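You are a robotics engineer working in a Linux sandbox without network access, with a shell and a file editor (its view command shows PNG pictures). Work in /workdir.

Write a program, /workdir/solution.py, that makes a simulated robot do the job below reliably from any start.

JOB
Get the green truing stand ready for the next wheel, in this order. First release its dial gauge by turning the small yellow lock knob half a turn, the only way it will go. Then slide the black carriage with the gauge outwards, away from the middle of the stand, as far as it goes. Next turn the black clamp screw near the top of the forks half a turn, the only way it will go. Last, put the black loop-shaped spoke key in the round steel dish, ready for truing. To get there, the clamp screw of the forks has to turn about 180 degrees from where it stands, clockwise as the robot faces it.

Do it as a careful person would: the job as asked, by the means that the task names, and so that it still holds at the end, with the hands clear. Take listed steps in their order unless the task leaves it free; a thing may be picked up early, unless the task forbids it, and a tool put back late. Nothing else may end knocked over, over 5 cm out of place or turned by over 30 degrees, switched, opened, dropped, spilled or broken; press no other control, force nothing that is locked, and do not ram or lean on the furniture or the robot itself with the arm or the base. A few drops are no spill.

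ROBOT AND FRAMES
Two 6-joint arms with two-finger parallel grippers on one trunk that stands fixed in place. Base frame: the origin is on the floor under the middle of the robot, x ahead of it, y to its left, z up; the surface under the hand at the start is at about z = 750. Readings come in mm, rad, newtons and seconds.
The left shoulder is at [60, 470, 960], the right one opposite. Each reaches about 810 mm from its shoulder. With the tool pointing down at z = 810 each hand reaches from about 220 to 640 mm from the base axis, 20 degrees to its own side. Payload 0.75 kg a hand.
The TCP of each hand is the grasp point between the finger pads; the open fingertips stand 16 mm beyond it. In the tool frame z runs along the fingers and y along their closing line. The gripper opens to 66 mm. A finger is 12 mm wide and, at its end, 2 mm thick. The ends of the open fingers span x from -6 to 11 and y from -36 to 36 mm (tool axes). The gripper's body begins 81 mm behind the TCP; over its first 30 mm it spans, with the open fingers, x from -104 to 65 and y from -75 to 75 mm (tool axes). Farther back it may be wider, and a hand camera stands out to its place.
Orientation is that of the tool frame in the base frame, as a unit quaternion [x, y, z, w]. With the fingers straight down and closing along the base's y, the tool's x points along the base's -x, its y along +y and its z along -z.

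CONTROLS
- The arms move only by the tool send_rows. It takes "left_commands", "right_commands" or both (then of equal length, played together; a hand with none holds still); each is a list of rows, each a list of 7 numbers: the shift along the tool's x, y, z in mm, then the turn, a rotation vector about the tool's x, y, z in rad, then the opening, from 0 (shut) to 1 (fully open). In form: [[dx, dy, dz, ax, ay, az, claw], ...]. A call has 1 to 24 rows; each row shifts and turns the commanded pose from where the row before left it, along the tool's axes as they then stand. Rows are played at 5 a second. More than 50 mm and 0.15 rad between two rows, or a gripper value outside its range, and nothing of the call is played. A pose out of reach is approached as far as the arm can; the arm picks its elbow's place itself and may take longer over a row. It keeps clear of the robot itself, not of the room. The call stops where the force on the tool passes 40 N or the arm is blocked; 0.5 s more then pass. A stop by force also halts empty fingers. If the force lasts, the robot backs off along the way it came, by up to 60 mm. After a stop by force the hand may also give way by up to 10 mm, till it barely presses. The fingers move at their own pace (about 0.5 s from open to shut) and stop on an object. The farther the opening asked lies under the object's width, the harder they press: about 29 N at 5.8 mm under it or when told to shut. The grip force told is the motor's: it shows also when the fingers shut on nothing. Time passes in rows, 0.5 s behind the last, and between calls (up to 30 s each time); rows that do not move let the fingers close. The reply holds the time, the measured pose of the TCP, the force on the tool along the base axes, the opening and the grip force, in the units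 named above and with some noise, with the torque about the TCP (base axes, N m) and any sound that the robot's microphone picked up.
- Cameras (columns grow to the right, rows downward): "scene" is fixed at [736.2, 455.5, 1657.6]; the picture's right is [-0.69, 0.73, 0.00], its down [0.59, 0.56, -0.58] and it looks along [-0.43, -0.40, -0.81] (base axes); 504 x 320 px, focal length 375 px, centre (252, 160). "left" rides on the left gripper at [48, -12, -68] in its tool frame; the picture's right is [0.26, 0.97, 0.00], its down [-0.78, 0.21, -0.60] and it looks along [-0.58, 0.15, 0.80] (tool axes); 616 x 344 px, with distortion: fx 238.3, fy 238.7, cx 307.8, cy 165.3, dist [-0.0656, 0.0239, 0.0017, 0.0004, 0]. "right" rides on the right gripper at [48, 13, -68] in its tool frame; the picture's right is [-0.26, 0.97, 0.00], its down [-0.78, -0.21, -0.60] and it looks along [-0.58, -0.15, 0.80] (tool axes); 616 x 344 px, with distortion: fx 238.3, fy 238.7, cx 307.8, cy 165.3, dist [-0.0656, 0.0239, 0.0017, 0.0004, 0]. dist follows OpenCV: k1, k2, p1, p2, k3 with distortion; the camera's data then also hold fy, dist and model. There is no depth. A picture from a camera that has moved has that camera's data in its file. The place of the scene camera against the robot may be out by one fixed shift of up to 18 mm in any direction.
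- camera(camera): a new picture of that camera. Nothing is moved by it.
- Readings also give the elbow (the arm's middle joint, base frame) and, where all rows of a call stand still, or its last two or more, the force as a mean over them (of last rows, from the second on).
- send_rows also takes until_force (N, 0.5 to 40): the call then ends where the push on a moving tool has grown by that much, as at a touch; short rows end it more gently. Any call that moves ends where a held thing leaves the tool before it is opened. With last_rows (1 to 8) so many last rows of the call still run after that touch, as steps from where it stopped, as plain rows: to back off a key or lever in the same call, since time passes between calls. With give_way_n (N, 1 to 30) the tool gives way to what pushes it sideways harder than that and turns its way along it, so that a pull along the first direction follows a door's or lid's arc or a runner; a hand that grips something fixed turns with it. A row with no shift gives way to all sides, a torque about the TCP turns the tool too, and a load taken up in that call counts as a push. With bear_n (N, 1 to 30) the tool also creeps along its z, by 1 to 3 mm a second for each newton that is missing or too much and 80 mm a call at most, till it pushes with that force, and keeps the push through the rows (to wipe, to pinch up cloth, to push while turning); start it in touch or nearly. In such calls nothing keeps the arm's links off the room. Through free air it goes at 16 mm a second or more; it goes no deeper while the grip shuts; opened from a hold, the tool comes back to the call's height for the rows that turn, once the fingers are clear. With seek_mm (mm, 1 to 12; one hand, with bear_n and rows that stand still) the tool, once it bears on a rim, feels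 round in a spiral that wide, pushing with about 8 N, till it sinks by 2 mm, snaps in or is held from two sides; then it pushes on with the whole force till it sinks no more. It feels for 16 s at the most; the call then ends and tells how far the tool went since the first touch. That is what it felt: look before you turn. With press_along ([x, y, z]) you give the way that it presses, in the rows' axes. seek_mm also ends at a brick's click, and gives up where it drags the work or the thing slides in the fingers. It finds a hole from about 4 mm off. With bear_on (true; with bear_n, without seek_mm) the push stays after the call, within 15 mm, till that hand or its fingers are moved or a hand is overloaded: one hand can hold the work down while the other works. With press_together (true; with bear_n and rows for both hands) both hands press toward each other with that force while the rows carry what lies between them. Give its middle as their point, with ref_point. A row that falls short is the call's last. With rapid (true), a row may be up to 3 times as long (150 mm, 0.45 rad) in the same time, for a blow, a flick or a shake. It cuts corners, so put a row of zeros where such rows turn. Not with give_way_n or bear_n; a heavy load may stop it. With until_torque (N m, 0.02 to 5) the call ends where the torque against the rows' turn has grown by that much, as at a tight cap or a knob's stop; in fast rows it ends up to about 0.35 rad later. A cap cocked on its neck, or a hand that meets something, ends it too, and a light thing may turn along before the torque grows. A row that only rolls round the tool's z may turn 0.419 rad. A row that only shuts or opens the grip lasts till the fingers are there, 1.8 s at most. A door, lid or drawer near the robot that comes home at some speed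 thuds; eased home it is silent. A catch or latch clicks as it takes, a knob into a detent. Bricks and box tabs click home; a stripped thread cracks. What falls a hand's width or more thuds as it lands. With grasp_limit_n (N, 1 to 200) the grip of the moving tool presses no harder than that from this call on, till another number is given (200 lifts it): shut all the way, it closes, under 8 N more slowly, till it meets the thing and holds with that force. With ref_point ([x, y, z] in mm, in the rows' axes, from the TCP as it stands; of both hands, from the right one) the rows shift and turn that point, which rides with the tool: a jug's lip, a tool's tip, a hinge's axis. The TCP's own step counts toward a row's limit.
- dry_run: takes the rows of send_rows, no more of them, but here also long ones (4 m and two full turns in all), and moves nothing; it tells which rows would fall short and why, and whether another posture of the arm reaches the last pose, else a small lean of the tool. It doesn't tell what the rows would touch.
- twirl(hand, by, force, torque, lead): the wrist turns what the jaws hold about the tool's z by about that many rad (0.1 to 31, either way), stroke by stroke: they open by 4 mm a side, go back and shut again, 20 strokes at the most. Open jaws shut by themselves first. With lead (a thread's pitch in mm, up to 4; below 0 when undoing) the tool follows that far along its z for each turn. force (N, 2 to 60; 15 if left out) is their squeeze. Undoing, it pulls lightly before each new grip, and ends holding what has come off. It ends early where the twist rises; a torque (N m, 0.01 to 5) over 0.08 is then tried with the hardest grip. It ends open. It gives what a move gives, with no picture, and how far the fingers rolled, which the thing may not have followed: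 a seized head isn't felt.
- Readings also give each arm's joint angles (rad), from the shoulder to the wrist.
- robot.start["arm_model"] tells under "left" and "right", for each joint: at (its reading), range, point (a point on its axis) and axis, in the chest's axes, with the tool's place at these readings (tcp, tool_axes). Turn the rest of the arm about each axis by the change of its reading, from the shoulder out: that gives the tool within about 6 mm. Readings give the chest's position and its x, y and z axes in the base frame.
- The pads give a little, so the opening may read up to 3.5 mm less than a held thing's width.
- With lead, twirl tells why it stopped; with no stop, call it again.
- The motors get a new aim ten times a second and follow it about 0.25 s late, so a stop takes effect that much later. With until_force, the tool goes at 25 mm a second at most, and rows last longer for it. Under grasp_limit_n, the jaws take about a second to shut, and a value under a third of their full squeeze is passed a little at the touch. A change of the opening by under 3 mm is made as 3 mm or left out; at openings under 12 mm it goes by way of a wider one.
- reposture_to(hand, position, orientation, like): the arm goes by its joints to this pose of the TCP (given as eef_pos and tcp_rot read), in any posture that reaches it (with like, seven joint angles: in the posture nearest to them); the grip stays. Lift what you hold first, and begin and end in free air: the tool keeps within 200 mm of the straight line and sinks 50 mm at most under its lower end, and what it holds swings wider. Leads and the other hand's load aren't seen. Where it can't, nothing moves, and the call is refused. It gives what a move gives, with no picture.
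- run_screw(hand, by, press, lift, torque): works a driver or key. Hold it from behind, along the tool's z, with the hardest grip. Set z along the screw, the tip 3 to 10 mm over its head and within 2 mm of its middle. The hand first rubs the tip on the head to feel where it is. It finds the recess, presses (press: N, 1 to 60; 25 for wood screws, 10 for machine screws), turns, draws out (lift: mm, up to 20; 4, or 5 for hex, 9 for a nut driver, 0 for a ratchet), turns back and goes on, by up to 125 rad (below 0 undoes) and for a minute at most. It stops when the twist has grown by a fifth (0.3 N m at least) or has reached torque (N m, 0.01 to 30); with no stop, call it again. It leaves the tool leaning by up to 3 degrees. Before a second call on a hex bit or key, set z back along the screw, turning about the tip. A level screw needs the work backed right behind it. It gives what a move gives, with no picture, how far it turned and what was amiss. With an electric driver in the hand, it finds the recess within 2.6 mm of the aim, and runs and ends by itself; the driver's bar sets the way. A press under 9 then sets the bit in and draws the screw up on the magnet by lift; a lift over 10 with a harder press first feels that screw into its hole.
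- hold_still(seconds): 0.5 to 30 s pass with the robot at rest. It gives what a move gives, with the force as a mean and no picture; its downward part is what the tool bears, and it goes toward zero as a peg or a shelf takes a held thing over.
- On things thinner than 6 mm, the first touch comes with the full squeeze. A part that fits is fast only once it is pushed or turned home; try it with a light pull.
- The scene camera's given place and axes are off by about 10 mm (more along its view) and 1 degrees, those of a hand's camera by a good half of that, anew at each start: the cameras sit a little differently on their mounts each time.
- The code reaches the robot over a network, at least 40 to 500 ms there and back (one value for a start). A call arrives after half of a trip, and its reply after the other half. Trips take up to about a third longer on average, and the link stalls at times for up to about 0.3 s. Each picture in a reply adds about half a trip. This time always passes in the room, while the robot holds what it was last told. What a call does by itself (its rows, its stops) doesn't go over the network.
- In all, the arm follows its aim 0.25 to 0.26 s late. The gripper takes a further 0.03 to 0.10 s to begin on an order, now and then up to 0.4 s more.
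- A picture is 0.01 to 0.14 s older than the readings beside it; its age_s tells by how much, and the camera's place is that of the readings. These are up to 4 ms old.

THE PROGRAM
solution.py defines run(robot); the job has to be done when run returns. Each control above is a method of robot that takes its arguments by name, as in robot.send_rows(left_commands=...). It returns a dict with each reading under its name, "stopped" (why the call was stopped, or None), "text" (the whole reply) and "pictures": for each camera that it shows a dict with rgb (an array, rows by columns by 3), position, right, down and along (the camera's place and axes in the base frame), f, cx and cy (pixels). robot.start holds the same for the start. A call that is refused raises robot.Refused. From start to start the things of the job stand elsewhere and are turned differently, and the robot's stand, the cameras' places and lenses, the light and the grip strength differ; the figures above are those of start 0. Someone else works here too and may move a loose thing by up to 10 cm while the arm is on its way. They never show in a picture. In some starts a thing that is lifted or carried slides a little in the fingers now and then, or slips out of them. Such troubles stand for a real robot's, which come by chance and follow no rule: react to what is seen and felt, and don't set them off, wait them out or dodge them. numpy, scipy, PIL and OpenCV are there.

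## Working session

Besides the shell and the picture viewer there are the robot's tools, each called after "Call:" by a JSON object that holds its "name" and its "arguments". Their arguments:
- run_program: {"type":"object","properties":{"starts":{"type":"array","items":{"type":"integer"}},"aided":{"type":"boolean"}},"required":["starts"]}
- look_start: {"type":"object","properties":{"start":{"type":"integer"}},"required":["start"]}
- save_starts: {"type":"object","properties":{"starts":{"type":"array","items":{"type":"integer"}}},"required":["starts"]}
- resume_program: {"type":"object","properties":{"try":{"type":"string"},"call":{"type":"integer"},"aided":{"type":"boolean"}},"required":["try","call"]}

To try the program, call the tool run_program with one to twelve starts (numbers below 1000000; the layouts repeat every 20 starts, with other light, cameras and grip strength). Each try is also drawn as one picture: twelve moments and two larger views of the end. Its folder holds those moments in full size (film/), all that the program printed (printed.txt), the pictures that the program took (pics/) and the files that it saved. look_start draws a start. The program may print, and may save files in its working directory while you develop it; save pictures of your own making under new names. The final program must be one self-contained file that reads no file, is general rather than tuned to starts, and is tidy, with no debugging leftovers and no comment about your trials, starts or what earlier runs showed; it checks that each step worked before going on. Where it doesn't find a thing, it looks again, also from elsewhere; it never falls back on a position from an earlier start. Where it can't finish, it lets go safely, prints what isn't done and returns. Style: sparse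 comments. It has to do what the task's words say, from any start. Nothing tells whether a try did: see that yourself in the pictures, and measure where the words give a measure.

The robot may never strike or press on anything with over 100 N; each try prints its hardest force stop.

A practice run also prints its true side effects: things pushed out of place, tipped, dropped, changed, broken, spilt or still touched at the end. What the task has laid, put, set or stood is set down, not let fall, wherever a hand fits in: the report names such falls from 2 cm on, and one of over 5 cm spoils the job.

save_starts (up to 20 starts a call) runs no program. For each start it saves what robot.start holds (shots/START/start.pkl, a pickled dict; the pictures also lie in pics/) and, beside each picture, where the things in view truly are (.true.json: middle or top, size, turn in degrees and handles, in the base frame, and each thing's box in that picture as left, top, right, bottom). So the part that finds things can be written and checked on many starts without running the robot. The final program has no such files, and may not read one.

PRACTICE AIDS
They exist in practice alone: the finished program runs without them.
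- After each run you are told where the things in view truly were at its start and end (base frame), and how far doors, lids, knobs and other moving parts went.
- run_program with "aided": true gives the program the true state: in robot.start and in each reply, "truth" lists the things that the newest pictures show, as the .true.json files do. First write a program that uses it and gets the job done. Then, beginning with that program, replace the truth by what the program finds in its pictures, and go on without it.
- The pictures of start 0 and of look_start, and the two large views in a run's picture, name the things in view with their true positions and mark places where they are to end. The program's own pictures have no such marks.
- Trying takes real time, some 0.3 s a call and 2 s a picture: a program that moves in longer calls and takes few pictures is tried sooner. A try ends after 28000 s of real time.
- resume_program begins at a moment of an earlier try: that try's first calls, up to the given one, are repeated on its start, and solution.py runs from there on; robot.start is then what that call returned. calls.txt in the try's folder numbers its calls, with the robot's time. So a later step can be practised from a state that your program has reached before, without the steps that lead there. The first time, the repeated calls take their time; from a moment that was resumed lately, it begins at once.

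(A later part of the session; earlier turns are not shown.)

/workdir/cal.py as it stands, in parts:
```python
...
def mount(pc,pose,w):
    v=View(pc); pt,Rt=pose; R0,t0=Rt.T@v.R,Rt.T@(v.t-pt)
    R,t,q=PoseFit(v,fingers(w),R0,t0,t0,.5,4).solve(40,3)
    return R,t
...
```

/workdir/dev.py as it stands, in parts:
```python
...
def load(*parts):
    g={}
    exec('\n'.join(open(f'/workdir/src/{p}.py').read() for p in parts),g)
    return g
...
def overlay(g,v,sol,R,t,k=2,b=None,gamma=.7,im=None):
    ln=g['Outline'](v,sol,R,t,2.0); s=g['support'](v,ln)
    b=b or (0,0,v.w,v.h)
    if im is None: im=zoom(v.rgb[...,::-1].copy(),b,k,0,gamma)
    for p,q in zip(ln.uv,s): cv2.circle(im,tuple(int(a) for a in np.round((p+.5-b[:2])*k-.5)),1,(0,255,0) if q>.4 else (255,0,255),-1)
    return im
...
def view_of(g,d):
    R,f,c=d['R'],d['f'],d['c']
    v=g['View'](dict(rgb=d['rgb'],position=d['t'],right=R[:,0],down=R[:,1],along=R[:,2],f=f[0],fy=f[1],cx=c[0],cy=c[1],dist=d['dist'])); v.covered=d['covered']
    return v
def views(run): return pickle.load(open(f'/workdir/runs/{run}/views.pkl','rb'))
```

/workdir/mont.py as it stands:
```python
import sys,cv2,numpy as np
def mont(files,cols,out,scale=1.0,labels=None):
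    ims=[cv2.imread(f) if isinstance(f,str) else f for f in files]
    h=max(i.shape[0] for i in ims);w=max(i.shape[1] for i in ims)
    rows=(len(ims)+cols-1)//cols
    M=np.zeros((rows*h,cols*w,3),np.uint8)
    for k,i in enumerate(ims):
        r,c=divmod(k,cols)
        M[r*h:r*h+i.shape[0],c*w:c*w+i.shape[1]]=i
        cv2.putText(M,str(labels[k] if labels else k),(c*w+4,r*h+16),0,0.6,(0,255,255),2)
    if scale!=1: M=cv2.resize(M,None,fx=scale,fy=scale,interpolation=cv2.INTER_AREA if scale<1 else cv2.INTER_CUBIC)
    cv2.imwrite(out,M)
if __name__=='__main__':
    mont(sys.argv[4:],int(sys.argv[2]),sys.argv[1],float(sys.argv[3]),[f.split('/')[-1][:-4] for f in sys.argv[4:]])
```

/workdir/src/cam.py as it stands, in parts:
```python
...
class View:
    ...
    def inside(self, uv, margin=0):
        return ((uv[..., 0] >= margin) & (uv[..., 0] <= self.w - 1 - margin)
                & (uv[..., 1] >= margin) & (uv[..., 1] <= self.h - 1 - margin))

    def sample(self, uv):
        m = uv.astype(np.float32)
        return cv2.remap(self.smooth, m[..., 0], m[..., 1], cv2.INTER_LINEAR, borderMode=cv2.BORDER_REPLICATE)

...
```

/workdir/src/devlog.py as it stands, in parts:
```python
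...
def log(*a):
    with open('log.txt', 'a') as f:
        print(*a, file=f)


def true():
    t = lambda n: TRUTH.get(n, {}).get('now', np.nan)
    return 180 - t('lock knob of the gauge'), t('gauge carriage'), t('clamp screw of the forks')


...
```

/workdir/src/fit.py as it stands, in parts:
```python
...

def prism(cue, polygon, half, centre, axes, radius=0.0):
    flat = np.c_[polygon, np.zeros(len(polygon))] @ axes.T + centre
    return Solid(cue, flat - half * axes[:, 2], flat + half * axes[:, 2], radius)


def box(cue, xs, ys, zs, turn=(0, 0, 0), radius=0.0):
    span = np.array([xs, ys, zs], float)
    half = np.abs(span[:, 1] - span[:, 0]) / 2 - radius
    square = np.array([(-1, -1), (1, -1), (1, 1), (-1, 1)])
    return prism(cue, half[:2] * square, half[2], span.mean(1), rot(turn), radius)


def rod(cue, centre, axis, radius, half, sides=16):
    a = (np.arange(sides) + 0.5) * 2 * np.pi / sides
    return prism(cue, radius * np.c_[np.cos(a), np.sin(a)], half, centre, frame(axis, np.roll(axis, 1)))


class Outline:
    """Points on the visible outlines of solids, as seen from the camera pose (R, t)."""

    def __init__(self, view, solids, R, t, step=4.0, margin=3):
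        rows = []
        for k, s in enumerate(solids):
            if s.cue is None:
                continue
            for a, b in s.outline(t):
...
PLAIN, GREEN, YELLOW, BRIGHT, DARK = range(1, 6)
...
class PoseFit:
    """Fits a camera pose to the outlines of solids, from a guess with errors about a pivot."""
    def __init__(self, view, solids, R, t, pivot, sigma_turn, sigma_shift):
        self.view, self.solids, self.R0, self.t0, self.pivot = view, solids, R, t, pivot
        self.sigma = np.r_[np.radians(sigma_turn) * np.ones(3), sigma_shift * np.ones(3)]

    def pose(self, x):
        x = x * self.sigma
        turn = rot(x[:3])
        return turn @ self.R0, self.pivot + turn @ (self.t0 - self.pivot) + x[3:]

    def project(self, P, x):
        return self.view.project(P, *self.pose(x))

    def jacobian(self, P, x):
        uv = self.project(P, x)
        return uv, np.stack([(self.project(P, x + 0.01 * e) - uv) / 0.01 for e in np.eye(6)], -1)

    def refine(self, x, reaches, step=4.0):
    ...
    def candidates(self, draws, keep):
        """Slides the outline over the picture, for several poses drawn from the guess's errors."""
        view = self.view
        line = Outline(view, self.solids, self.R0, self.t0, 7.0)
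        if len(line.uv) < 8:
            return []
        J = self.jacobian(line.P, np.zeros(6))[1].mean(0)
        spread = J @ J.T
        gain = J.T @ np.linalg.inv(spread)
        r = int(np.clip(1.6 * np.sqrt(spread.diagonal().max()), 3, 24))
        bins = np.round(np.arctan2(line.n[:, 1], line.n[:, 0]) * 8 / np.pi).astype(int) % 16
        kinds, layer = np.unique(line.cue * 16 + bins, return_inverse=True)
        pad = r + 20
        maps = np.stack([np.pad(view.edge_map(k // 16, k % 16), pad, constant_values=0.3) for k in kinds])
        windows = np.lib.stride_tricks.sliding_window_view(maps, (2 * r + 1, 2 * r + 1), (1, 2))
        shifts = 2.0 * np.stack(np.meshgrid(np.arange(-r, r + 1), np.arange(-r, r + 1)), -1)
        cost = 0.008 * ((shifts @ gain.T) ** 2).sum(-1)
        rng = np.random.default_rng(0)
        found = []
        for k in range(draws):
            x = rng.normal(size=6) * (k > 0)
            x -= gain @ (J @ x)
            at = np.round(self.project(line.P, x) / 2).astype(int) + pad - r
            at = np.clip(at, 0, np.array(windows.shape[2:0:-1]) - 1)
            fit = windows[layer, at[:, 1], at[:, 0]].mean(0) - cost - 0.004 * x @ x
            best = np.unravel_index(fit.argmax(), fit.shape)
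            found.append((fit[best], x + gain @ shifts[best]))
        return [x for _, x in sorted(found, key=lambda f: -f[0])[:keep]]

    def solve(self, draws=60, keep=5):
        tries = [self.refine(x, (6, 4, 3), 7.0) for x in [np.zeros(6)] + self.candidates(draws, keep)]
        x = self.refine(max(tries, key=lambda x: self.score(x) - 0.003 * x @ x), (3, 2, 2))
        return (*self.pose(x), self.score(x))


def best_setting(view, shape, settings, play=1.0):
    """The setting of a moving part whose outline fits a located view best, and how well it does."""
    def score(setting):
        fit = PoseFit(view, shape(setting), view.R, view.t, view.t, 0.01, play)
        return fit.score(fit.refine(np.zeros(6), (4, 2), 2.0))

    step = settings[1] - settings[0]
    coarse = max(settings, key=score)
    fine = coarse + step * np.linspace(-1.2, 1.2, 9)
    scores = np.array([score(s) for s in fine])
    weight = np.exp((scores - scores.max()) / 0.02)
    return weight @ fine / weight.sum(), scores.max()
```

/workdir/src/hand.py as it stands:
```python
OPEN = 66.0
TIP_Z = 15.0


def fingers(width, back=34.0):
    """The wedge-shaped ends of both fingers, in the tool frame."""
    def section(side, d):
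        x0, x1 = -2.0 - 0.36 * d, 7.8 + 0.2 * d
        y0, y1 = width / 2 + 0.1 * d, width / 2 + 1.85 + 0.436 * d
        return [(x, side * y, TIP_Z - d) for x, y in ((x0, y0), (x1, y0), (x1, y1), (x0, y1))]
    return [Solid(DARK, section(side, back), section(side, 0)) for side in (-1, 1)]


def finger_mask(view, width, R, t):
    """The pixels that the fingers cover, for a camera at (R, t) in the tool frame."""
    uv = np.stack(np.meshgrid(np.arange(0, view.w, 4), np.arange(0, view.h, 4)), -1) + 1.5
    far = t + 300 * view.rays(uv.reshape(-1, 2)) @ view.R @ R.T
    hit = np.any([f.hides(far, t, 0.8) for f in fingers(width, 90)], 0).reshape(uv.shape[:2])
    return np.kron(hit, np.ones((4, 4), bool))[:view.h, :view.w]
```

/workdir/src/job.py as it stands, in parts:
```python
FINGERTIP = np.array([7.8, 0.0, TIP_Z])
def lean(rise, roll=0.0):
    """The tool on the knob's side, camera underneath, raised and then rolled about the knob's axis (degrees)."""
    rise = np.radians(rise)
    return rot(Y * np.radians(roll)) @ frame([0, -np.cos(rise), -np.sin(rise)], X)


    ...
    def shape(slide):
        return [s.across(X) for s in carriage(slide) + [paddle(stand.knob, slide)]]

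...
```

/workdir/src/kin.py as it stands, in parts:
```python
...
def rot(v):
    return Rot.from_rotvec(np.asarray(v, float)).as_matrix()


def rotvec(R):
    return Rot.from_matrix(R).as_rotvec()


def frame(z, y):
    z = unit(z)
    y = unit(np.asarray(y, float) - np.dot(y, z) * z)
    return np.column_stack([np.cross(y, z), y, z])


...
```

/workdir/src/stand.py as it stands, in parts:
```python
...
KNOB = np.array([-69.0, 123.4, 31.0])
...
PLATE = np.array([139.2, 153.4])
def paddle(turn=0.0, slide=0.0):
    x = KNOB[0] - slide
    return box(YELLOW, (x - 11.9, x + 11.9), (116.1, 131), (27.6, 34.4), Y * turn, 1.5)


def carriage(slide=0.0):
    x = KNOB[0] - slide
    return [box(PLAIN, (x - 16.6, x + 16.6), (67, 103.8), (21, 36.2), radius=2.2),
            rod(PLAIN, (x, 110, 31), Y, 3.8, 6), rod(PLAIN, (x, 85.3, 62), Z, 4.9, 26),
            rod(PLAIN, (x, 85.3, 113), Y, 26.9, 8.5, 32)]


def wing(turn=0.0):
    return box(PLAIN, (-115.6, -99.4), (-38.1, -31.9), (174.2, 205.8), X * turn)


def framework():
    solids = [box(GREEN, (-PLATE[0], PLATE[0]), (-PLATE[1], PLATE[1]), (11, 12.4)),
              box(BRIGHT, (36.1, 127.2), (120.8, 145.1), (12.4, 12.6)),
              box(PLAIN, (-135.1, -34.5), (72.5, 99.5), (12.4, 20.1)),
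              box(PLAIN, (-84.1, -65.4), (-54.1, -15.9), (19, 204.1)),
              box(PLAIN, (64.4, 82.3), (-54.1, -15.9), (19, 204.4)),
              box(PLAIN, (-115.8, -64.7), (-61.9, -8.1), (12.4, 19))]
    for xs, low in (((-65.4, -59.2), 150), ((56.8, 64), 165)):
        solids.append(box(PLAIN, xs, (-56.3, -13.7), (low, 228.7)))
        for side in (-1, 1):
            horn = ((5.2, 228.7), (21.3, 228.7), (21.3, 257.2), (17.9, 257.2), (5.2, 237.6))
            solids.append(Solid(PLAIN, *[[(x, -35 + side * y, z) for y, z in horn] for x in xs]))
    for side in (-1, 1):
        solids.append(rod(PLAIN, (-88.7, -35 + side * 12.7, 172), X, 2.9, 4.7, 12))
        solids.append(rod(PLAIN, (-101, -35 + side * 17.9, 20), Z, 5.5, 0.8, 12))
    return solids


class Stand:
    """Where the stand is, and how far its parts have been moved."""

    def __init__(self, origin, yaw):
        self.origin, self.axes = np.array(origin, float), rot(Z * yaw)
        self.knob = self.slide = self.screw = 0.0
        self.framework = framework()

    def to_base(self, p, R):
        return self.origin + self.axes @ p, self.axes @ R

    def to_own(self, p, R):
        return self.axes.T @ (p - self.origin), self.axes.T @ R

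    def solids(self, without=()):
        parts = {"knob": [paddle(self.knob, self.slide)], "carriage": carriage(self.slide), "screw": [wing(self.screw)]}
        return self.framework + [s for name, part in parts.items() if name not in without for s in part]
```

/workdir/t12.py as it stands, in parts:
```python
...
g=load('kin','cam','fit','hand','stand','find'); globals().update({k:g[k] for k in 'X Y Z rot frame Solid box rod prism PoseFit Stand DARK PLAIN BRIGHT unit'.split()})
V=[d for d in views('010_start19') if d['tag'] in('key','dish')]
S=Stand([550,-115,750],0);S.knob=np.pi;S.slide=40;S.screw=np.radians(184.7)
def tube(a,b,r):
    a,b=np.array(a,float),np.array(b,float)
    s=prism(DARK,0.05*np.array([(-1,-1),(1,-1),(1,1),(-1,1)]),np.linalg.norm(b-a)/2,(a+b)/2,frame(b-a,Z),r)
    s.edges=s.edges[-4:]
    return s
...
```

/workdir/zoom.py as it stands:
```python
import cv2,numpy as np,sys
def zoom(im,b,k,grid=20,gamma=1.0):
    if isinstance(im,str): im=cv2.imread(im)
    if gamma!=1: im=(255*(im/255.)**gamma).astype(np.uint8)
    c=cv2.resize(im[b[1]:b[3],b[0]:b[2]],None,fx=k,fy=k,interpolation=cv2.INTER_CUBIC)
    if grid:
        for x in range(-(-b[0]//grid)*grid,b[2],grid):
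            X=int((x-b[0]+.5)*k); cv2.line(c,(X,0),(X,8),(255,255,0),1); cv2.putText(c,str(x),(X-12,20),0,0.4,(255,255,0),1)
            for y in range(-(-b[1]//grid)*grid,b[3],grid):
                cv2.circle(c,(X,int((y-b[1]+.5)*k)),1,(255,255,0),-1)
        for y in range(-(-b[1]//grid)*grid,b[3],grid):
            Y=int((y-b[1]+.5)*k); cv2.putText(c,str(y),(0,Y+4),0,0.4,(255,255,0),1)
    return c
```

```bash
cd /workdir
cat > src/find.py <<'EOF'
class Plan:
    """A view redrawn as seen from above, on a level plane; rows run along x and columns along y."""

    def __init__(self, view, height, centre, reach, step):
        self.step, self.maps = step, {}
        self.places = self.offsets(reach) + [centre[0], centre[1], BENCH + height]
        uv = view.project(self.places)
        offset = self.places - view.t
        self.seen = view.inside(uv, 1) & (offset @ view.R[:, 2] > 0.5 * np.linalg.norm(offset, axis=-1))
        if view.covered is not None:
            px = np.clip(uv, 0, [view.w - 1, view.h - 1]).astype(int)
            self.seen &= ~view.covered[px[..., 1], px[..., 0]]
        self.rgb = view.sample(uv) + 12

    def offsets(self, reach):
        a = np.arange(-int(reach / self.step), int(reach / self.step) + 1) * self.step
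        return np.stack(np.meshgrid(a, a, [0], indexing="ij"), -1)[:, :, 0]

    def beside(self, values, offset, outside=0.0):
        """The values that lie at an offset from each place."""
        M = np.array([[1, 0, -offset[1] / self.step], [0, 1, -offset[0] / self.step]])
        return cv2.warpAffine(values.astype(np.float32), M, values.shape[::-1], borderValue=outside)

    def mean_over(self, values, area):
        return cv2.filter2D(values, -1, area / area.sum(), borderType=cv2.BORDER_CONSTANT)

    def trace(self, strength, points, normals):
        """For each place of a flat outline, the mean strength(normal) over its points."""
        total = 0
        for point, normal in zip(points, normals):
            k = int(round(np.arctan2(normal[1], normal[0]) * 12 / np.pi)) % 24
            if k not in self.maps:
                n = rot(Z * k * np.pi / 12)[:2, 0]
                seen = (self.beside(self.seen, 6 * n) > 0.9) & (self.beside(self.seen, -6 * n) > 0.9)
                self.maps[k] = np.where(seen, strength(n), 0.3)
            total = total + self.beside(self.maps[k], point, 0.3)
        return total / len(points)

    def peaks(self, score, apart, count):
        top = (score == ndimage.maximum_filter(score, int(2 * apart / self.step))) & self.seen
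        at = np.argwhere(top)[np.argsort(-score[top])[:count]]
        return [tuple(k) for k in at]


def stand_in(view):
    """The stand's origin and yaw as one view shows them, or None."""
    plan = Plan(view, 12, (480, 0), 500, 5.0)
    red, green, blue = np.moveaxis(plan.rgb, -1, 0)
    vote = np.clip((green / red - 0.92) / 0.15, -1, 1) * plan.seen
    guesses = []
    for yaw in np.radians(np.arange(-40, 41, 5)):
        beyond = (np.abs(plan.offsets(260) @ rot(Z * yaw))[..., :2] - PLATE).max(-1)
        fit = plan.mean_over(vote, beyond < 0) - 0.7 * plan.mean_over(vote, np.abs(beyond - 15) < 15)
        guesses.append((fit.max(), yaw, plan.places.reshape(-1, 3)[fit.argmax()]))
    for _, yaw, centre in sorted(guesses, key=lambda g: -g[0])[:6]:
        stand = Stand(centre, yaw)
        t, R = stand.to_own(view.t, view.R)
        R, t, score = PoseFit(view, stand.solids(), R, t, np.zeros(3), 2.5, 10.0).solve(100, 6)
        if score > 0.55:
            yaw = rotvec(view.R @ R.T)[2]
            return view.t - rot(Z * yaw) @ t, yaw
    return None


def keys_in(view, centre, reach):
    """Dark loops of the key's shape around a centre, the likeliest first."""
    plan = Plan(view, 3.5, centre, reach, 2.0)
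    light = np.log(plan.rgb[..., 0])

    def ridge(n):
        depth = np.minimum(plan.beside(light, 7 * n), plan.beside(light, -7 * n)) - light
        return cv2.dilate(np.clip(depth / 0.25, -0.3, 1), np.ones((2, 2)))

    runs = np.diff(LOOP, axis=0)
    points = np.array([a + share * run for a, run in zip(LOOP, runs) for share in (0.2, 0.5, 0.8)])
    normals = np.repeat(np.cross(runs, Z), 3, 0)
    yaws = np.radians(np.arange(0, 360, 10))
    fits = np.array([plan.trace(ridge, points @ rot(Z * a).T, normals @ rot(Z * a).T) for a in yaws])
    score = fits.max(0)
    return [Key(plan.places[at], yaws[fits[(slice(None), *at)].argmax()], score[at]) for at in plan.peaks(score, 30, 4)]


def dishes_in(view, centre, reach):
    """Round steel-coloured rims of the dish's size around a centre, the likeliest first."""
    plan = Plan(view, DISH_HEIGHT, centre, reach + 90, 3.0)
    warmth = cv2.GaussianBlur(np.log(plan.rgb[..., 0] / plan.rgb[..., 2]), (0, 0), 0.7)

    def rim(n):
        step = plan.beside(warmth, 7 * n) - plan.beside(warmth, -7 * n)
        return cv2.dilate(np.clip(step / 0.2, -0.3, 1), np.ones((3, 3)))

    normals = np.array([rot(Z * a)[:, 0] for a in np.arange(48) * np.pi / 24])
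    score = cv2.GaussianBlur(plan.trace(rim, DISH_RADIUS * normals, normals), (0, 0), 1.0)
    return [Dish(plan.places[at], 0.0, score[at]) for at in plan.peaks(score, 60, 3)]
EOF
python3 - <<'EOF'
s=open('/workdir/src/stand.py').read()
i=s.index('class Stand:')
s=s[:i]+'''class Thing:
    """Something that rests on the bench, with a frame of its own."""

    def __init__(self, origin, yaw, score=1.0):
        self.origin, self.axes, self.score = np.array([origin[0], origin[1], BENCH]), rot(Z * yaw), score

    def to_base(self, p, R):
        return self.origin + self.axes @ p, self.axes @ R

    def to_own(self, p, R):
        return self.axes.T @ (p - self.origin), self.axes.T @ R


class Stand(Thing):
    knob = slide = screw = 0.0

    def solids(self, without=()):
        parts = {"knob": [paddle(self.knob, self.slide)], "carriage": carriage(self.slide), "screw": [wing(self.screw)]}
        return framework() + [s for name, part in parts.items() if name not in without for s in part]


# The middle line of the spoke key's loop; its steel nose points along +x.
LOOP = np.array([(15.2, 4.3, 0), (-0.7, 18.9, 0), (-23.9, 17.9, 0), (-27.2, 0, 0),
                 (-23.9, -17.9, 0), (-0.7, -18.9, 0), (15.2, -4.3, 0)]) + 3.4 * Z
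DISH_RADIUS, DISH_HEIGHT = 74.0, 42.0


class Key(Thing):
    def solids(self, without=()):
        return [tube(GREEN, a, b, 3.2) for a, b in zip(LOOP, LOOP[1:])] + [box(PLAIN, (13.5, 23.2), (-7, 7), (0.5, 11.4))]


class Dish(Thing):
    def solids(self, without=()):
        return [rod(GREEN, (0, 0, DISH_HEIGHT - 0.5), Z, DISH_RADIUS, 0.5, 48)]
'''
s='BENCH = 750.0\n\n'+s
open('/workdir/src/stand.py','w').write(s)
s=open('/workdir/src/fit.py').read()
s=s.replace('''class Outline:''','''def tube(cue, a, b, radius):
    solid = prism(cue, 0.05 * SQUARE, np.linalg.norm(b - a) / 2, (a + b) / 2, frame(b - a, Z), radius)
    solid.edges = solid.edges[-4:]
    return solid


class Outline:''').replace('''    square = np.array([(-1, -1), (1, -1), (1, 1), (-1, 1)])
    return prism(cue, half[:2] * square,''','''    return prism(cue, half[:2] * SQUARE,''').replace('''def prism(cue''','''SQUARE = np.array([(-1, -1), (1, -1), (1, 1), (-1, 1)])


def prism(cue''')
open('/workdir/src/fit.py','w').write(s)
EOF
cat > t13.py <<'EOF'
from dev import *
import time
g=load('kin','cam','fit','hand','stand','find')
for s in range(int(sys.argv[1]),int(sys.argv[2])):
    d=pickle.load(open(f'shots/{s}/start.pkl','rb'))
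    th={t['name']:t for t in json.load(open(f'shots/{s}/pics/000_scene.true.json'))['things']}
    O=np.array(th['truing stand']['centre'])[:2];K=th['spoke key'];D=th['steel parts dish']
    v=g['View'](d['pictures']['scene']);t0=time.time()
    f=[g['stand_in'](g['View'](d['pictures'][c])) for c in('scene','right')]
    out=['-' if r is None else '%d,%d'%tuple(r[0][:2]-O) for r in f]
    ks=g['keys_in'](v,(420,200),300);ds=g['dishes_in'](v,(420,200),300)
    k=ks[0];dy=(np.degrees(g['rotvec'](k.axes)[2])-K['yaw']+180)%360-180
    print(s,*out,'| key %.2f %.2f'%(k.score,ks[1].score),(k.origin-K['centre'])[:2].astype(int),'%d'%dy,'| dish %.2f %.2f'%(ds[0].score,ds[1].score),(ds[0].origin-D['centre'])[:2].astype(int),'%.1fs'%(time.time()-t0))
EOF
sleep 20; python3 t13.py 0 40
```

```text
0 -7,15 -4,-8 | key 0.99 0.67 [-7 18] -4 | dish 0.80 0.53 [-9 12] 1.3s
1 23,-3 3,0 | key 0.96 0.65 [28 -5] -3 | dish 0.61 0.54 [24 10] 1.2s
2 15,8 1,-5 | key 0.90 0.55 [ 0 -9] 4 | dish 0.97 0.53 [ 2 -8] 1.2s
3 -5,4 -10,2 | key 0.94 0.55 [-30 -25] 1 | dish 0.90 0.58 [-31 -33] 1.2s
4 9,21 -1,10 | key 0.99 0.66 [13  5] 10 | dish 0.75 0.57 [6 5] 1.2s
5 12,4 3,9 | key 0.98 0.41 [ -2 -19] -38 | dish 0.59 0.55 [ 4 -5] 1.3s
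6 8,18 3,7 | key 1.00 0.73 [15 12] 1 | dish 0.51 0.49 [  88 -176] 1.3s
7 19,-2 1,-3 | key 0.95 0.56 [  3 -16] 0 | dish 0.56 0.49 [9 2] 1.3s
8 9,3 3,7 | key 1.00 0.63 [ -9 -34] 0 | dish 0.97 0.59 [ -6 -25] 1.3s
9 -3,6 -1,6 | key 0.67 0.49 [-11  -8] -8 | dish 0.84 0.57 [ -9 -11] 1.3s
10 0,16 -6,-5 | key 0.89 0.58 [5 4] 0 | dish 0.65 0.53 [ 3 16] 1.3s
11 18,0 -4,11 | key 1.00 0.53 [-5 12] 5 | dish 0.65 0.49 [-2  5] 1.3s
12 -19,-11 6,4 | key 0.97 0.55 [4 4] 3 | dish 0.57 0.52 [ -3 -10] 1.3s
13 12,7 8,-11 | key 0.99 0.61 [-1  0] -5 | dish 0.84 0.55 [-4 -6] 1.3s
14 19,-3 2,10 | key 1.00 0.47 [ 16 -11] 0 | dish 0.99 0.62 [12 -4] 1.3s
15 -11,3 4,13 | key 0.62 0.57 [-42 -18] -46 | dish 0.60 0.52 [-15 -20] 1.3s
16 8,-5 2,11 | key 1.00 0.57 [ 22 -22] -1 | dish 0.55 0.53 [-131 -151] 1.3s
17 5,1 3,-2 | key 0.92 0.59 [-26 -12] -98 | dish 0.57 0.50 [ -2 -13] 1.3s
18 5,0 2,0 | key 0.97 0.63 [ 10 -10] 4 | dish 0.73 0.48 [8 2] 1.3s
19 -14,24 -3,-18 | key 0.94 0.47 [-8 34] 5 | dish 1.00 0.67 [-7 35] 1.3s
20 9,25 -2,-9 | key 0.91 0.42 [ 5 -6] 5 | dish 0.94 0.62 [6 3] 1.2s
21 -22,0 0,2 | key 1.00 0.58 [ -8 -25] -3 | dish 0.97 0.52 [-12 -23] 1.3s
22 -14,17 -3,2 | key 0.95 0.43 [-6  3] -6 | dish 0.85 0.64 [-1 -5] 1.3s
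23 -3,-1 -10,-4 | key 0.99 0.56 [ -8 -21] 1 | dish 0.99 0.70 [-10 -24] 1.3s
24 -4,12 0,-3 | key 1.00 1.00 [-17 -15] 0 | dish 0.83 0.47 [-15   2] 1.3s
25 -20,10 5,21 | key 0.96 0.57 [-74   5] -38 | dish 0.75 0.52 [-47  25] 1.3s
26 -18,0 -7,5 | key 0.99 0.59 [-31  -4] 1 | dish 0.63 0.59 [-32  -5] 1.3s
27 -16,13 4,-1 | key 0.97 0.53 [-57 -26] 0 | dish 0.97 0.54 [-39 -13] 1.3s
28 -12,10 3,5 | key 1.00 0.60 [-11  20] 0 | dish 0.55 0.55 [  36 -313] 1.3s
29 1,27 5,4 | key 0.76 0.60 [ 189 -140] -128 | dish 0.84 0.51 [-12  37] 1.3s
30 15,11 -11,-6 | key 0.98 0.58 [19 -6] -8 | dish 0.76 0.61 [27 -8] 1.3s
31 13,2 1,7 | key 0.98 0.50 [-1 -6] 5 | dish 1.00 0.55 [-2 -7] 1.2s
32 -2,9 -2,0 | key 0.99 0.54 [-2 10] 3 | dish 0.80 0.54 [-6  5] 1.3s
33 -15,-4 0,-6 | key 0.97 0.61 [-25  -6] -5 | dish 0.67 0.47 [-28   6] 1.2s
34 8,-1 -1,13 | key 0.99 0.54 [ 18 -13] 0 | dish 0.84 0.53 [  9 -13] 1.3s
35 28,-5 5,2 | key 0.73 0.61 [ 210 -142] 13 | dish 0.70 0.48 [ 9 -8] 1.3s
36 0,7 0,9 | key 1.00 0.57 [10 -2] -1 | dish 0.62 0.53 [-140 -124] 1.3s
37 11,16 0,3 | key 1.00 0.51 [20  4] -8 | dish 0.98 0.60 [19  5] 1.2s
38 11,0 -4,10 | key 0.80 0.49 [-16 -22] 4 | dish 0.69 0.52 [  5 -13] 1.2s
39 13,5 -5,-14 | key 1.00 1.00 [  2 -22] -4 | dish 0.63 0.53 [  5 -22] 1.2s
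```

```bash
cd /workdir && sed -i 's/tube(GREEN, a, b, 3.2)/tube(DARK, a, b, 3.2)/' src/stand.py && cat > t14.py <<'EOF'
from dev import *
import time
src='\n'.join(open(f'/workdir/src/{p}.py').read() for p in ('kin','cam','fit','hand','stand'))
V=views('010_start19'); print([(i,d['tag']) for i,d in enumerate(V)])
for lim,draws,keep,sig in ((24,60,5,(3,8)),(44,150,8,(3.5,12))):
    g={};exec(src.replace('3, 24))','3, %d))'%lim),g);rot=g['rot']
    for i in (0,3,10):
        d=V[i];v=view_of(g,d);S=g['Stand']((0,0),0);S.knob,S.slide,S.screw=np.radians(d['true'][0]),d['true'][1],np.radians(d['true'][2])
        rng=np.random.default_rng(1);ok=0;t0=time.time();bad=[]
        piv=v.t+v.R@[0,-10,83]
        for k in range(20):
            T=rot(np.radians(3)*rng.normal(size=3));R=T@v.R;t=piv+T@(v.t-piv)+11*rng.normal(size=3)
            R1,t1,sc=g['PoseFit'](v,S.solids(),R,t,piv,*sig).solve(draws,keep)
            if np.linalg.norm(t1-v.t)<3: ok+=1
            else: bad.append(round(sc,2))
        print(lim,i,d['tag'],ok,bad,'%.1fs'%((time.time()-t0)/20))
EOF
python3 t14.py
```

```text
[(0, 'knob'), (1, 'knob'), (2, 'knob'), (3, 'knob'), (4, 'knob'), (5, 'knob'), (6, 'knob'), (7, 'knob'), (8, 'knob'), (9, 'slide'), (10, 'screw'), (11, 'screw'), (12, 'screw'), (13, 'key'), (14, 'key'), (15, 'key'), (16, 'key'), (17, 'dish'), (18, 'dish'), (19, 'scene')]
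24 0 knob 20 [] 0.2s
24 3 knob 11 [np.float64(0.62), np.float64(0.41), np.float64(0.46), np.float64(0.37), np.float64(0.44), np.float64(0.62), np.float64(0.26), np.float64(0.62), np.float64(0.62)] 0.2s
24 10 screw 11 [np.float64(0.68), np.float64(0.44), np.float64(0.43), np.float64(0.68), np.float64(0.68), np.float64(0.68), np.float64(0.68), np.float64(0.58), np.float64(0.68)] 0.2s
44 0 knob 20 [] 0.3s
44 3 knob 15 [np.float64(0.47), np.float64(0.5), np.float64(0.62), np.float64(0.62), np.float64(0.35)] 0.4s
44 10 screw 8 [np.float64(0.68), np.float64(0.68), np.float64(0.48), np.float64(0.68), np.float64(0.68), np.float64(0.68), np.float64(0.68), np.float64(0.68), np.float64(0.68), np.float64(0.68), np.float64(0.68), np.float64(0.68)] 0.3s
```

```bash
cd /workdir && cat > t14.py <<'EOF'
from dev import *
import time
src='\n'.join(open(f'/workdir/src/{p}.py').read() for p in ('kin','cam','fit','hand','stand'))
V=views('010_start19')
for lim,draws,keep,sig in ((44,150,8,(3.5,12)),(44,400,12,(3.5,12))):
    g={};exec(src.replace('3, 24))','3, %d))'%lim),g);rot=g['rot']
    for i in (3,10,12):
        d=V[i];v=view_of(g,d);S=g['Stand']((0,0),0);S.knob,S.slide,S.screw=np.radians(d['true'][0]),d['true'][1],np.radians(d['true'][2])
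        rng=np.random.default_rng(1);ok=0;t0=time.time();bad=[]
        piv=v.t+v.R@[0,-10,83];P=g['KNOB'] if i<9 else g['WING']
        for k in range(16):
            T=rot(np.radians(3)*rng.normal(size=3));R=T@v.R;t=piv+T@(v.t-piv)+11*rng.normal(size=3)
            R1,t1,sc=g['PoseFit'](v,S.solids(),R,t,piv,*sig).solve(draws,keep)
            bad.append('%.2f/%.1f/%.1f'%(sc,np.linalg.norm(R1.T@(P-t1)-v.R.T@(P-v.t)),np.degrees(np.linalg.norm(g['rotvec'](R1@v.R.T)))))
        print(draws,i,d['tag'],*sorted(bad),'%.1fs'%((time.time()-t0)/16))
ims=[overlay(g,view_of(g,V[i]),S.solids(),V[i]['R'],V[i]['t'],2) for i in (10,12)]
mont(ims,1,'v/a.png')
EOF
python3 t14.py
```

```text
150 3 knob 0.35/7.0/1.4 0.47/4.6/4.9 0.50/3.2/1.0 0.62/1.1/1.5 0.62/1.2/1.6 0.70/0.1/0.0 0.70/0.1/0.0 0.70/0.1/0.0 0.70/0.1/0.0 0.70/0.1/0.0 0.70/0.1/0.0 0.70/0.1/0.0 0.70/0.1/0.0 0.70/0.1/0.0 0.70/0.1/0.0 0.70/0.1/0.1 0.4s
150 10 screw 0.48/4.2/1.5 0.60/0.1/0.1 0.60/0.3/0.3 0.60/0.3/0.4 0.60/0.3/0.4 0.60/0.4/0.3 0.60/0.4/0.3 0.60/0.4/0.4 0.68/1.7/1.9 0.68/1.7/2.0 0.68/1.7/2.0 0.68/1.7/2.0 0.68/1.8/1.9 0.68/1.8/1.9 0.68/1.8/1.9 0.68/1.8/1.9 0.4s
150 12 screw 0.71/0.7/1.5 0.71/0.7/1.5 0.71/0.8/1.5 0.71/0.8/1.5 0.71/0.9/1.8 0.71/0.9/2.1 0.72/0.7/1.4 0.72/0.7/1.6 0.72/0.8/1.6 0.72/0.8/1.6 0.72/0.8/1.7 0.72/0.8/1.7 0.72/0.9/1.8 0.72/0.9/1.9 0.72/0.9/1.9 0.72/0.9/2.0 0.3s
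400 3 knob 0.31/16.1/4.6 0.48/3.6/4.9 0.50/3.2/1.0 0.70/0.1/0.0 0.70/0.1/0.0 0.70/0.1/0.0 0.70/0.1/0.0 0.70/0.1/0.0 0.70/0.1/0.0 0.70/0.1/0.0 0.70/0.1/0.0 0.70/0.1/0.0 0.70/0.1/0.0 0.70/0.1/0.0 0.70/0.1/0.0 0.70/0.1/0.1 0.6s
400 10 screw 0.60/0.1/0.1 0.60/0.3/0.4 0.60/0.3/0.4 0.60/0.4/0.3 0.60/0.4/0.3 0.60/0.4/0.3 0.68/1.7/1.9 0.68/1.7/1.9 0.68/1.7/2.0 0.68/1.7/2.0 0.68/1.7/2.0 0.68/1.8/1.9 0.68/1.8/1.9 0.68/1.8/1.9 0.68/1.8/1.9 0.68/1.8/1.9 0.5s
400 12 screw 0.71/0.7/1.5 0.71/0.7/1.5 0.71/0.8/1.5 0.71/0.8/1.6 0.71/0.9/1.8 0.71/0.9/1.9 0.71/0.9/2.1 0.72/0.7/1.4 0.72/0.7/1.6 0.72/0.8/1.5 0.72/0.8/1.6 0.72/0.8/1.7 0.72/0.8/1.7 0.72/0.9/1.8 0.72/0.9/1.9 0.72/0.9/2.0 0.5s
```

View /workdir/v/a.png

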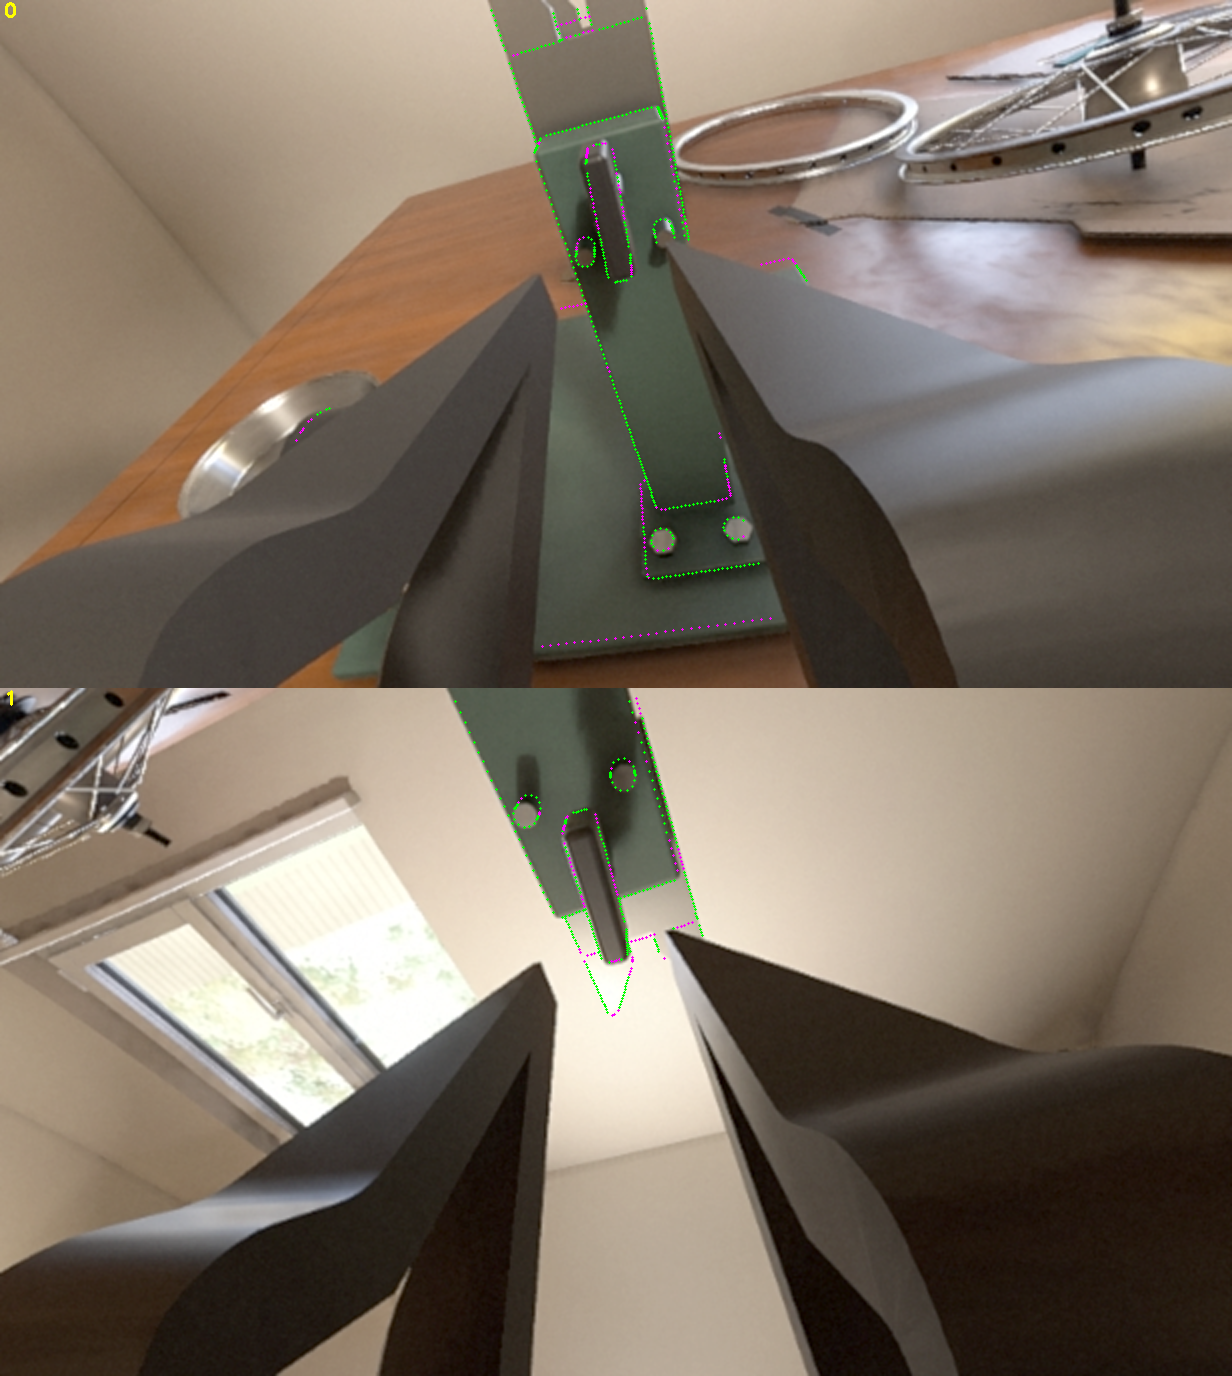

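```bash
cd /workdir && python3 - <<'EOF'
s=open('/workdir/src/fit.py').read()
a=s.index('    def solve(self');b=s.index('def best_setting')
s=s[:a]+'''    def neighbours(self, x, count):
        """Poses around x whose outlines lie within a few pixels of its own."""
        line = Outline(self.view, self.solids, *self.pose(x), 7.0)
        if len(line.uv) < 8:
            return []
        J = np.einsum("na,nak->nk", line.n, self.jacobian(line.P, x)[1])
        return list(self.rng.multivariate_normal(x, np.linalg.inv(J.T @ J / len(J) / 4 + np.eye(6)), count))

    def best_of(self, starts):
        tries = [self.refine(x, (6, 4, 3), 7.0) for x in starts]
        return max(tries, key=lambda x: self.score(x) - 0.003 * x @ x)

    def solve(self, draws=100, keep=6, rounds=1):
        x = self.best_of([np.zeros(6)] + self.candidates(draws, keep))
        for _ in range(rounds):
            x = self.best_of([x] + self.neighbours(x, 8))
        x = self.refine(x, (3, 2, 2))
        return (*self.pose(x), self.score(x))


'''+s[b:]
s=s.replace("        rng = np.random.default_rng(0)\n","").replace("x = rng.normal","x = self.rng.normal").replace('3, 24))','3, 44))')
s=s.replace("sigma_shift * np.ones(3)]\n","sigma_shift * np.ones(3)]\n        self.rng = np.random.default_rng(0)\n")
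open('/workdir/src/fit.py','w').write(s)
s=open('t14.py').read()
s=s.replace("((44,150,8,(3.5,12)),(44,400,12,(3.5,12)))","((1,150,8,(3.5,12)),(3,200,8,(3.5,12)))").replace("src.replace('3, 24))','3, %d))'%lim)","src").replace("solve(draws,keep)","solve(draws,keep,lim)")
open('t14.py','w').write(s)
EOF
python3 t14.py
```

```text
150 3 knob 0.35/5.7/1.6 0.49/3.4/4.3 0.62/1.1/1.4 0.70/0.1/0.0 0.70/0.1/0.0 0.70/0.1/0.0 0.70/0.1/0.0 0.70/0.1/0.0 0.70/0.1/0.0 0.70/0.1/0.0 0.70/0.1/0.0 0.70/0.1/0.0 0.70/0.1/0.0 0.70/0.1/0.0 0.70/0.1/0.0 0.71/0.1/0.0 0.7s
150 10 screw 0.68/1.7/1.9 0.68/1.7/1.9 0.68/1.7/1.9 0.68/1.7/1.9 0.68/1.7/2.0 0.68/1.7/2.0 0.68/1.7/2.0 0.68/1.7/2.0 0.68/1.8/1.9 0.68/1.8/1.9 0.68/1.8/1.9 0.68/1.8/1.9 0.68/1.8/1.9 0.68/1.8/1.9 0.68/1.8/1.9 0.68/1.8/1.9 0.6s
150 12 screw 0.71/0.8/1.5 0.71/0.8/1.5 0.71/0.9/1.8 0.71/0.9/2.1 0.72/0.7/1.4 0.72/0.7/1.5 0.72/0.7/1.5 0.72/0.7/1.6 0.72/0.8/1.6 0.72/0.8/1.6 0.72/0.8/1.7 0.72/0.8/1.7 0.72/0.9/1.8 0.72/0.9/1.9 0.72/0.9/1.9 0.72/0.9/2.0 0.6s
200 3 knob 0.70/0.1/0.0 0.70/0.1/0.0 0.70/0.1/0.0 0.70/0.1/0.0 0.70/0.1/0.0 0.70/0.1/0.0 0.70/0.1/0.0 0.70/0.1/0.0 0.70/0.1/0.0 0.70/0.1/0.0 0.70/0.1/0.0 0.70/0.1/0.0 0.70/0.1/0.0 0.70/0.1/0.0 0.70/0.1/0.0 0.70/0.1/0.1 1.2s
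200 10 screw 0.68/1.7/1.9 0.68/1.7/1.9 0.68/1.7/1.9 0.68/1.7/1.9 0.68/1.7/2.0 0.68/1.7/2.0 0.68/1.7/2.0 0.68/1.8/1.9 0.68/1.8/1.9 0.68/1.8/1.9 0.68/1.8/1.9 0.68/1.8/1.9 0.68/1.8/1.9 0.68/1.8/1.9 0.68/1.8/1.9 0.68/1.8/1.9 1.1s
200 12 screw 0.71/0.7/1.5 0.71/0.8/1.5 0.71/0.9/1.8 0.71/0.9/2.0 0.72/0.7/1.4 0.72/0.7/1.5 0.72/0.7/1.6 0.72/0.8/1.5 0.72/0.8/1.6 0.72/0.8/1.6 0.72/0.8/1.7 0.72/0.8/1.7 0.72/0.9/1.8 0.72/0.9/1.9 0.72/0.9/1.9 0.72/0.9/2.0 1.1s
```

```bash
cd /workdir && cat >> src/hand.py <<'EOF'


def hull(width):
    """Points on the outside of the fingers, the gripper's body and its cameras, in the tool frame."""
    points = [(x, side * (width / 2 + 1.85 + 0.436 * d), TIP_Z - d)
              for d in range(0, 97, 8) for side in (-1, 1) for x in (-2 - 0.3 * d, 3, 7.8 + 0.2 * d)]
    for xs, ys, zs in (((-32, 28), (-75, 75), (-130, -81)), ((-104, -32), (-22, 22), (-130, -81)),
                       ((38, 65), (-25, 25), (-110, -62))):
        axes = [np.linspace(*span, int((span[1] - span[0]) / 12) + 2) for span in (xs, ys, zs)]
        points += list(np.stack(np.meshgrid(*axes), -1).reshape(-1, 3))
    return np.array(points)
EOF
python3 - <<'EOF'
s=open('/workdir/src/stand.py').read()
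s=s.replace('''        return framework() + [s for name, part in parts.items() if name not in without for s in part]
''','''        return framework() + [s for name, part in parts.items() if name not in without for s in part]

    def clearance(self, points):
        own = (points - self.origin) @ self.axes
        return min((own @ s.normals.T - s.offsets).max(1).min() - s.radius for s in self.solids())
''').replace('''DISH_RADIUS, 0.5, 48)]
''','''DISH_RADIUS, 0.5, 48)]

    def clearance(self, points):
        own = points - self.origin
        height = np.clip(own[:, 2], 0, DISH_HEIGHT)
        wall = DISH_RADIUS - 0.3 * (DISH_HEIGHT - height)
        return np.hypot(np.linalg.norm(own[:, :2], axis=1) - wall, own[:, 2] - height).min() - 1
''').replace("def framework():","@cache\ndef framework():")
open('/workdir/src/stand.py','w').write(s)
s=open('/workdir/src/kin.py').read()
s="from functools import cache\n\n"+s
open('/workdir/src/kin.py','w').write(s)
EOF
cat > t15.py <<'EOF'
from dev import *
g=load('kin','cam','fit','hand','stand','arm','job'); globals().update({k:g[k] for k in 'X Y Z rot frame Stand Dish hull lean KNOB FINGERTIP'.split()})
for s in (19,16,3,8,10,11,17,14,5):
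    d=pickle.load(open(f'shots/{s}/start.pkl','rb'))
    th={t['name']:t for t in json.load(open(f'shots/{s}/pics/000_scene.true.json'))['things']}
    S=Stand(th['truing stand']['centre'],0);D=Dish(th['steel parts dish']['centre'],0);c=g['Chain'](d,'left')
    out=[]
    for rise,roll in ((58,21),(54,21),(51,21),(48,21),(48,15),(45,21),(48,-20),(76,-60)):
        R=lean(rise,roll);pt=FINGERTIP-lean(rise).T@[0,0.08*rise-0.9,-12 if roll>0 else -6]
        p=S.origin+KNOB-R@pt
        out.append('%d/%d: %d %d'%(rise,roll,min(D.clearance(p-o*R[:,2]+hull(30)@R.T) for o in (0,20,45)),np.linalg.norm(p-200*R[:,2]-c.point[1])))
    print(s,*out,sep=' | ')
EOF
python3 t15.py
```

```text
19 | 58/21: 4 597 | 54/21: 1 587 | 51/21: 0 581 | 48/21: 0 574 | 48/15: 1 561 | 45/21: 0 568 | 48/-20: 7 487 | 76/-60: 64 484
16 | 58/21: 8 487 | 54/21: 4 477 | 51/21: 1 471 | 48/21: 0 464 | 48/15: 0 451 | 45/21: 0 458 | 48/-20: 3 381 | 76/-60: 54 397
3 | 58/21: 0 527 | 54/21: 0 518 | 51/21: 0 512 | 48/21: 0 505 | 48/15: 0 492 | 45/21: 0 499 | 48/-20: 5 417 | 76/-60: 53 417
8 | 58/21: 21 527 | 54/21: 15 518 | 51/21: 11 512 | 48/21: 7 505 | 48/15: 14 492 | 45/21: 3 499 | 48/-20: 39 417 | 76/-60: 101 417
10 | 58/21: 10 544 | 54/21: 5 536 | 51/21: 4 531 | 48/21: 0 525 | 48/15: 2 511 | 45/21: 0 520 | 48/-20: 19 428 | 76/-60: 79 403
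11 | 58/21: 16 590 | 54/21: 12 580 | 51/21: 9 572 | 48/21: 4 565 | 48/15: 9 553 | 45/21: 0 558 | 48/-20: 27 488 | 76/-60: 89 506
17 | 58/21: 33 569 | 54/21: 27 560 | 51/21: 23 554 | 48/21: 19 548 | 48/15: 27 535 | 45/21: 15 542 | 48/-20: 66 456 | 76/-60: 128 443
14 | 58/21: 107 597 | 54/21: 98 588 | 51/21: 91 581 | 48/21: 84 574 | 48/15: 90 561 | 45/21: 79 568 | 48/-20: 125 487 | 76/-60: 187 484
5 | 58/21: 108 590 | 54/21: 98 580 | 51/21: 89 572 | 48/21: 81 565 | 48/15: 84 553 | 45/21: 73 558 | 48/-20: 102 488 | 76/-60: 161 506
```

```bash
cd /workdir && python3 - <<'EOF'
s=open('/workdir/src/hand.py').read()
s=s[:s.index('def hull')]+'''def lattice(*spans):
    axes = [np.linspace(low, high, int((high - low) / 12) + 2) for low, high in spans]
    return np.stack(np.meshgrid(*axes), -1).reshape(-1, 3)


def hull(width, mount):
    """Points of the fingers, the gripper's body and its camera, in the tool frame."""
    blades = [(x, side * (width / 2 + 1.85 + 0.436 * d), TIP_Z - d)
              for d in range(0, 97, 8) for side in (-1, 1) for x in (-2 - 0.3 * d, 3, 7.8 + 0.2 * d)]
    camera = mount[1] + lattice((-10, 10), (-10, 10), (-10, 10)) @ mount[0].T
    return np.vstack([blades, camera, lattice((-32, 32), (-75, 75), (-130, -81)),
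                      lattice((-104, -32), (-22, 22), (-130, -81))])
'''
open('/workdir/src/hand.py','w').write(s)
EOF
cat > t15.py <<'EOF'
from dev import *
g=load('kin','cam','fit','hand','stand','arm','job'); globals().update({k:g[k] for k in 'X Y Z rot frame Stand Dish hull lean KNOB FINGERTIP'.split()})
class Rb: pass
for s in (19,16,3,10,11,6):
    d=pickle.load(open(f'shots/{s}/start.pkl','rb'));rb=Rb();rb.start=d;h=g['Hand'](rb,'left');H=hull(30,h.mount)
    th={t['name']:t for t in json.load(open(f'shots/{s}/pics/000_scene.true.json'))['things']}
    S=Stand(th['truing stand']['centre'],0);D=Dish(th['steel parts dish']['centre'],0);c=g['Chain'](d,'left')
    out=[];o2=[]
    for rise,roll in ((68,21),(64,21),(61,21),(58,21),(54,21),(51,21),(48,21),(48,15),(64,0),(58,0),(48,0),(64,-20),(76,-60),(76,-34)):
        R=lean(rise,roll);pt=FINGERTIP-lean(rise).T@[0,0.08*rise-0.9,-12 if roll>=0 else -6]
        p=S.origin+KNOB-R@pt
        out.append('%d/%d: %d %d'%(rise,roll,min(D.clearance(p-o*R[:,2]+H@R.T) for o in (0,20,45)),np.linalg.norm(p-200*R[:,2]-c.point[1])))
        o2.append('%d/%d: %d'%(rise,roll,min(S.clearance(p-o*R[:,2]+H[H[:,2]<-15]@R.T) for o in (0,20,45,75))))
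    print(s,*out,sep=' | ')
print('stand',*o2,sep=' | ')
EOF
python3 t15.py
```

```text
19 | 68/21: 22 621 | 64/21: 18 611 | 61/21: 14 604 | 58/21: 11 597 | 54/21: 7 587 | 51/21: 4 581 | 48/21: 0 574 | 48/15: 6 561 | 64/0: 34 560 | 58/0: 27 547 | 48/0: 18 529 | 64/-20: 44 513 | 76/-60: 68 484 | 76/-34: 62 513
16 | 68/21: 18 512 | 64/21: 14 502 | 61/21: 11 494 | 58/21: 8 487 | 54/21: 4 477 | 51/21: 1 471 | 48/21: 0 464 | 48/15: 2 451 | 64/0: 24 453 | 58/0: 17 439 | 48/0: 6 420 | 64/-20: 33 409 | 76/-60: 56 397 | 76/-34: 51 416
3 | 68/21: 32 551 | 64/21: 27 541 | 61/21: 23 534 | 58/21: 18 527 | 54/21: 12 518 | 51/21: 8 512 | 48/21: 4 505 | 48/15: 5 492 | 64/0: 31 489 | 58/0: 21 477 | 48/0: 6 459 | 64/-20: 37 442 | 76/-60: 59 417 | 76/-34: 57 443
10 | 68/21: 35 565 | 64/21: 29 557 | 61/21: 24 550 | 58/21: 19 544 | 54/21: 12 536 | 51/21: 7 531 | 48/21: 3 525 | 48/15: 10 511 | 64/0: 48 500 | 58/0: 41 489 | 48/0: 31 476 | 64/-20: 59 446 | 76/-60: 86 403 | 76/-34: 79 437
11 | 68/21: 32 617 | 64/21: 26 606 | 61/21: 21 598 | 58/21: 16 590 | 54/21: 10 580 | 51/21: 6 572 | 48/21: 1 565 | 48/15: 10 553 | 64/0: 55 560 | 58/0: 46 545 | 48/0: 31 524 | 64/-20: 68 519 | 76/-60: 96 506 | 76/-34: 88 528
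6 | 68/21: 49 512 | 64/21: 42 502 | 61/21: 37 494 | 58/21: 33 487 | 54/21: 26 477 | 51/21: 20 471 | 48/21: 15 464 | 48/15: 21 451 | 64/0: 59 453 | 58/0: 52 439 | 48/0: 37 420 | 64/-20: 69 409 | 76/-60: 98 397 | 76/-34: 91 416
stand | 68/21: 4 | 64/21: 7 | 61/21: 9 | 58/21: 15 | 54/21: 16 | 51/21: 15 | 48/21: 14 | 48/15: 17 | 64/0: 3 | 58/0: 8 | 48/0: 18 | 64/-20: 12 | 76/-60: 3 | 76/-34: 12
```

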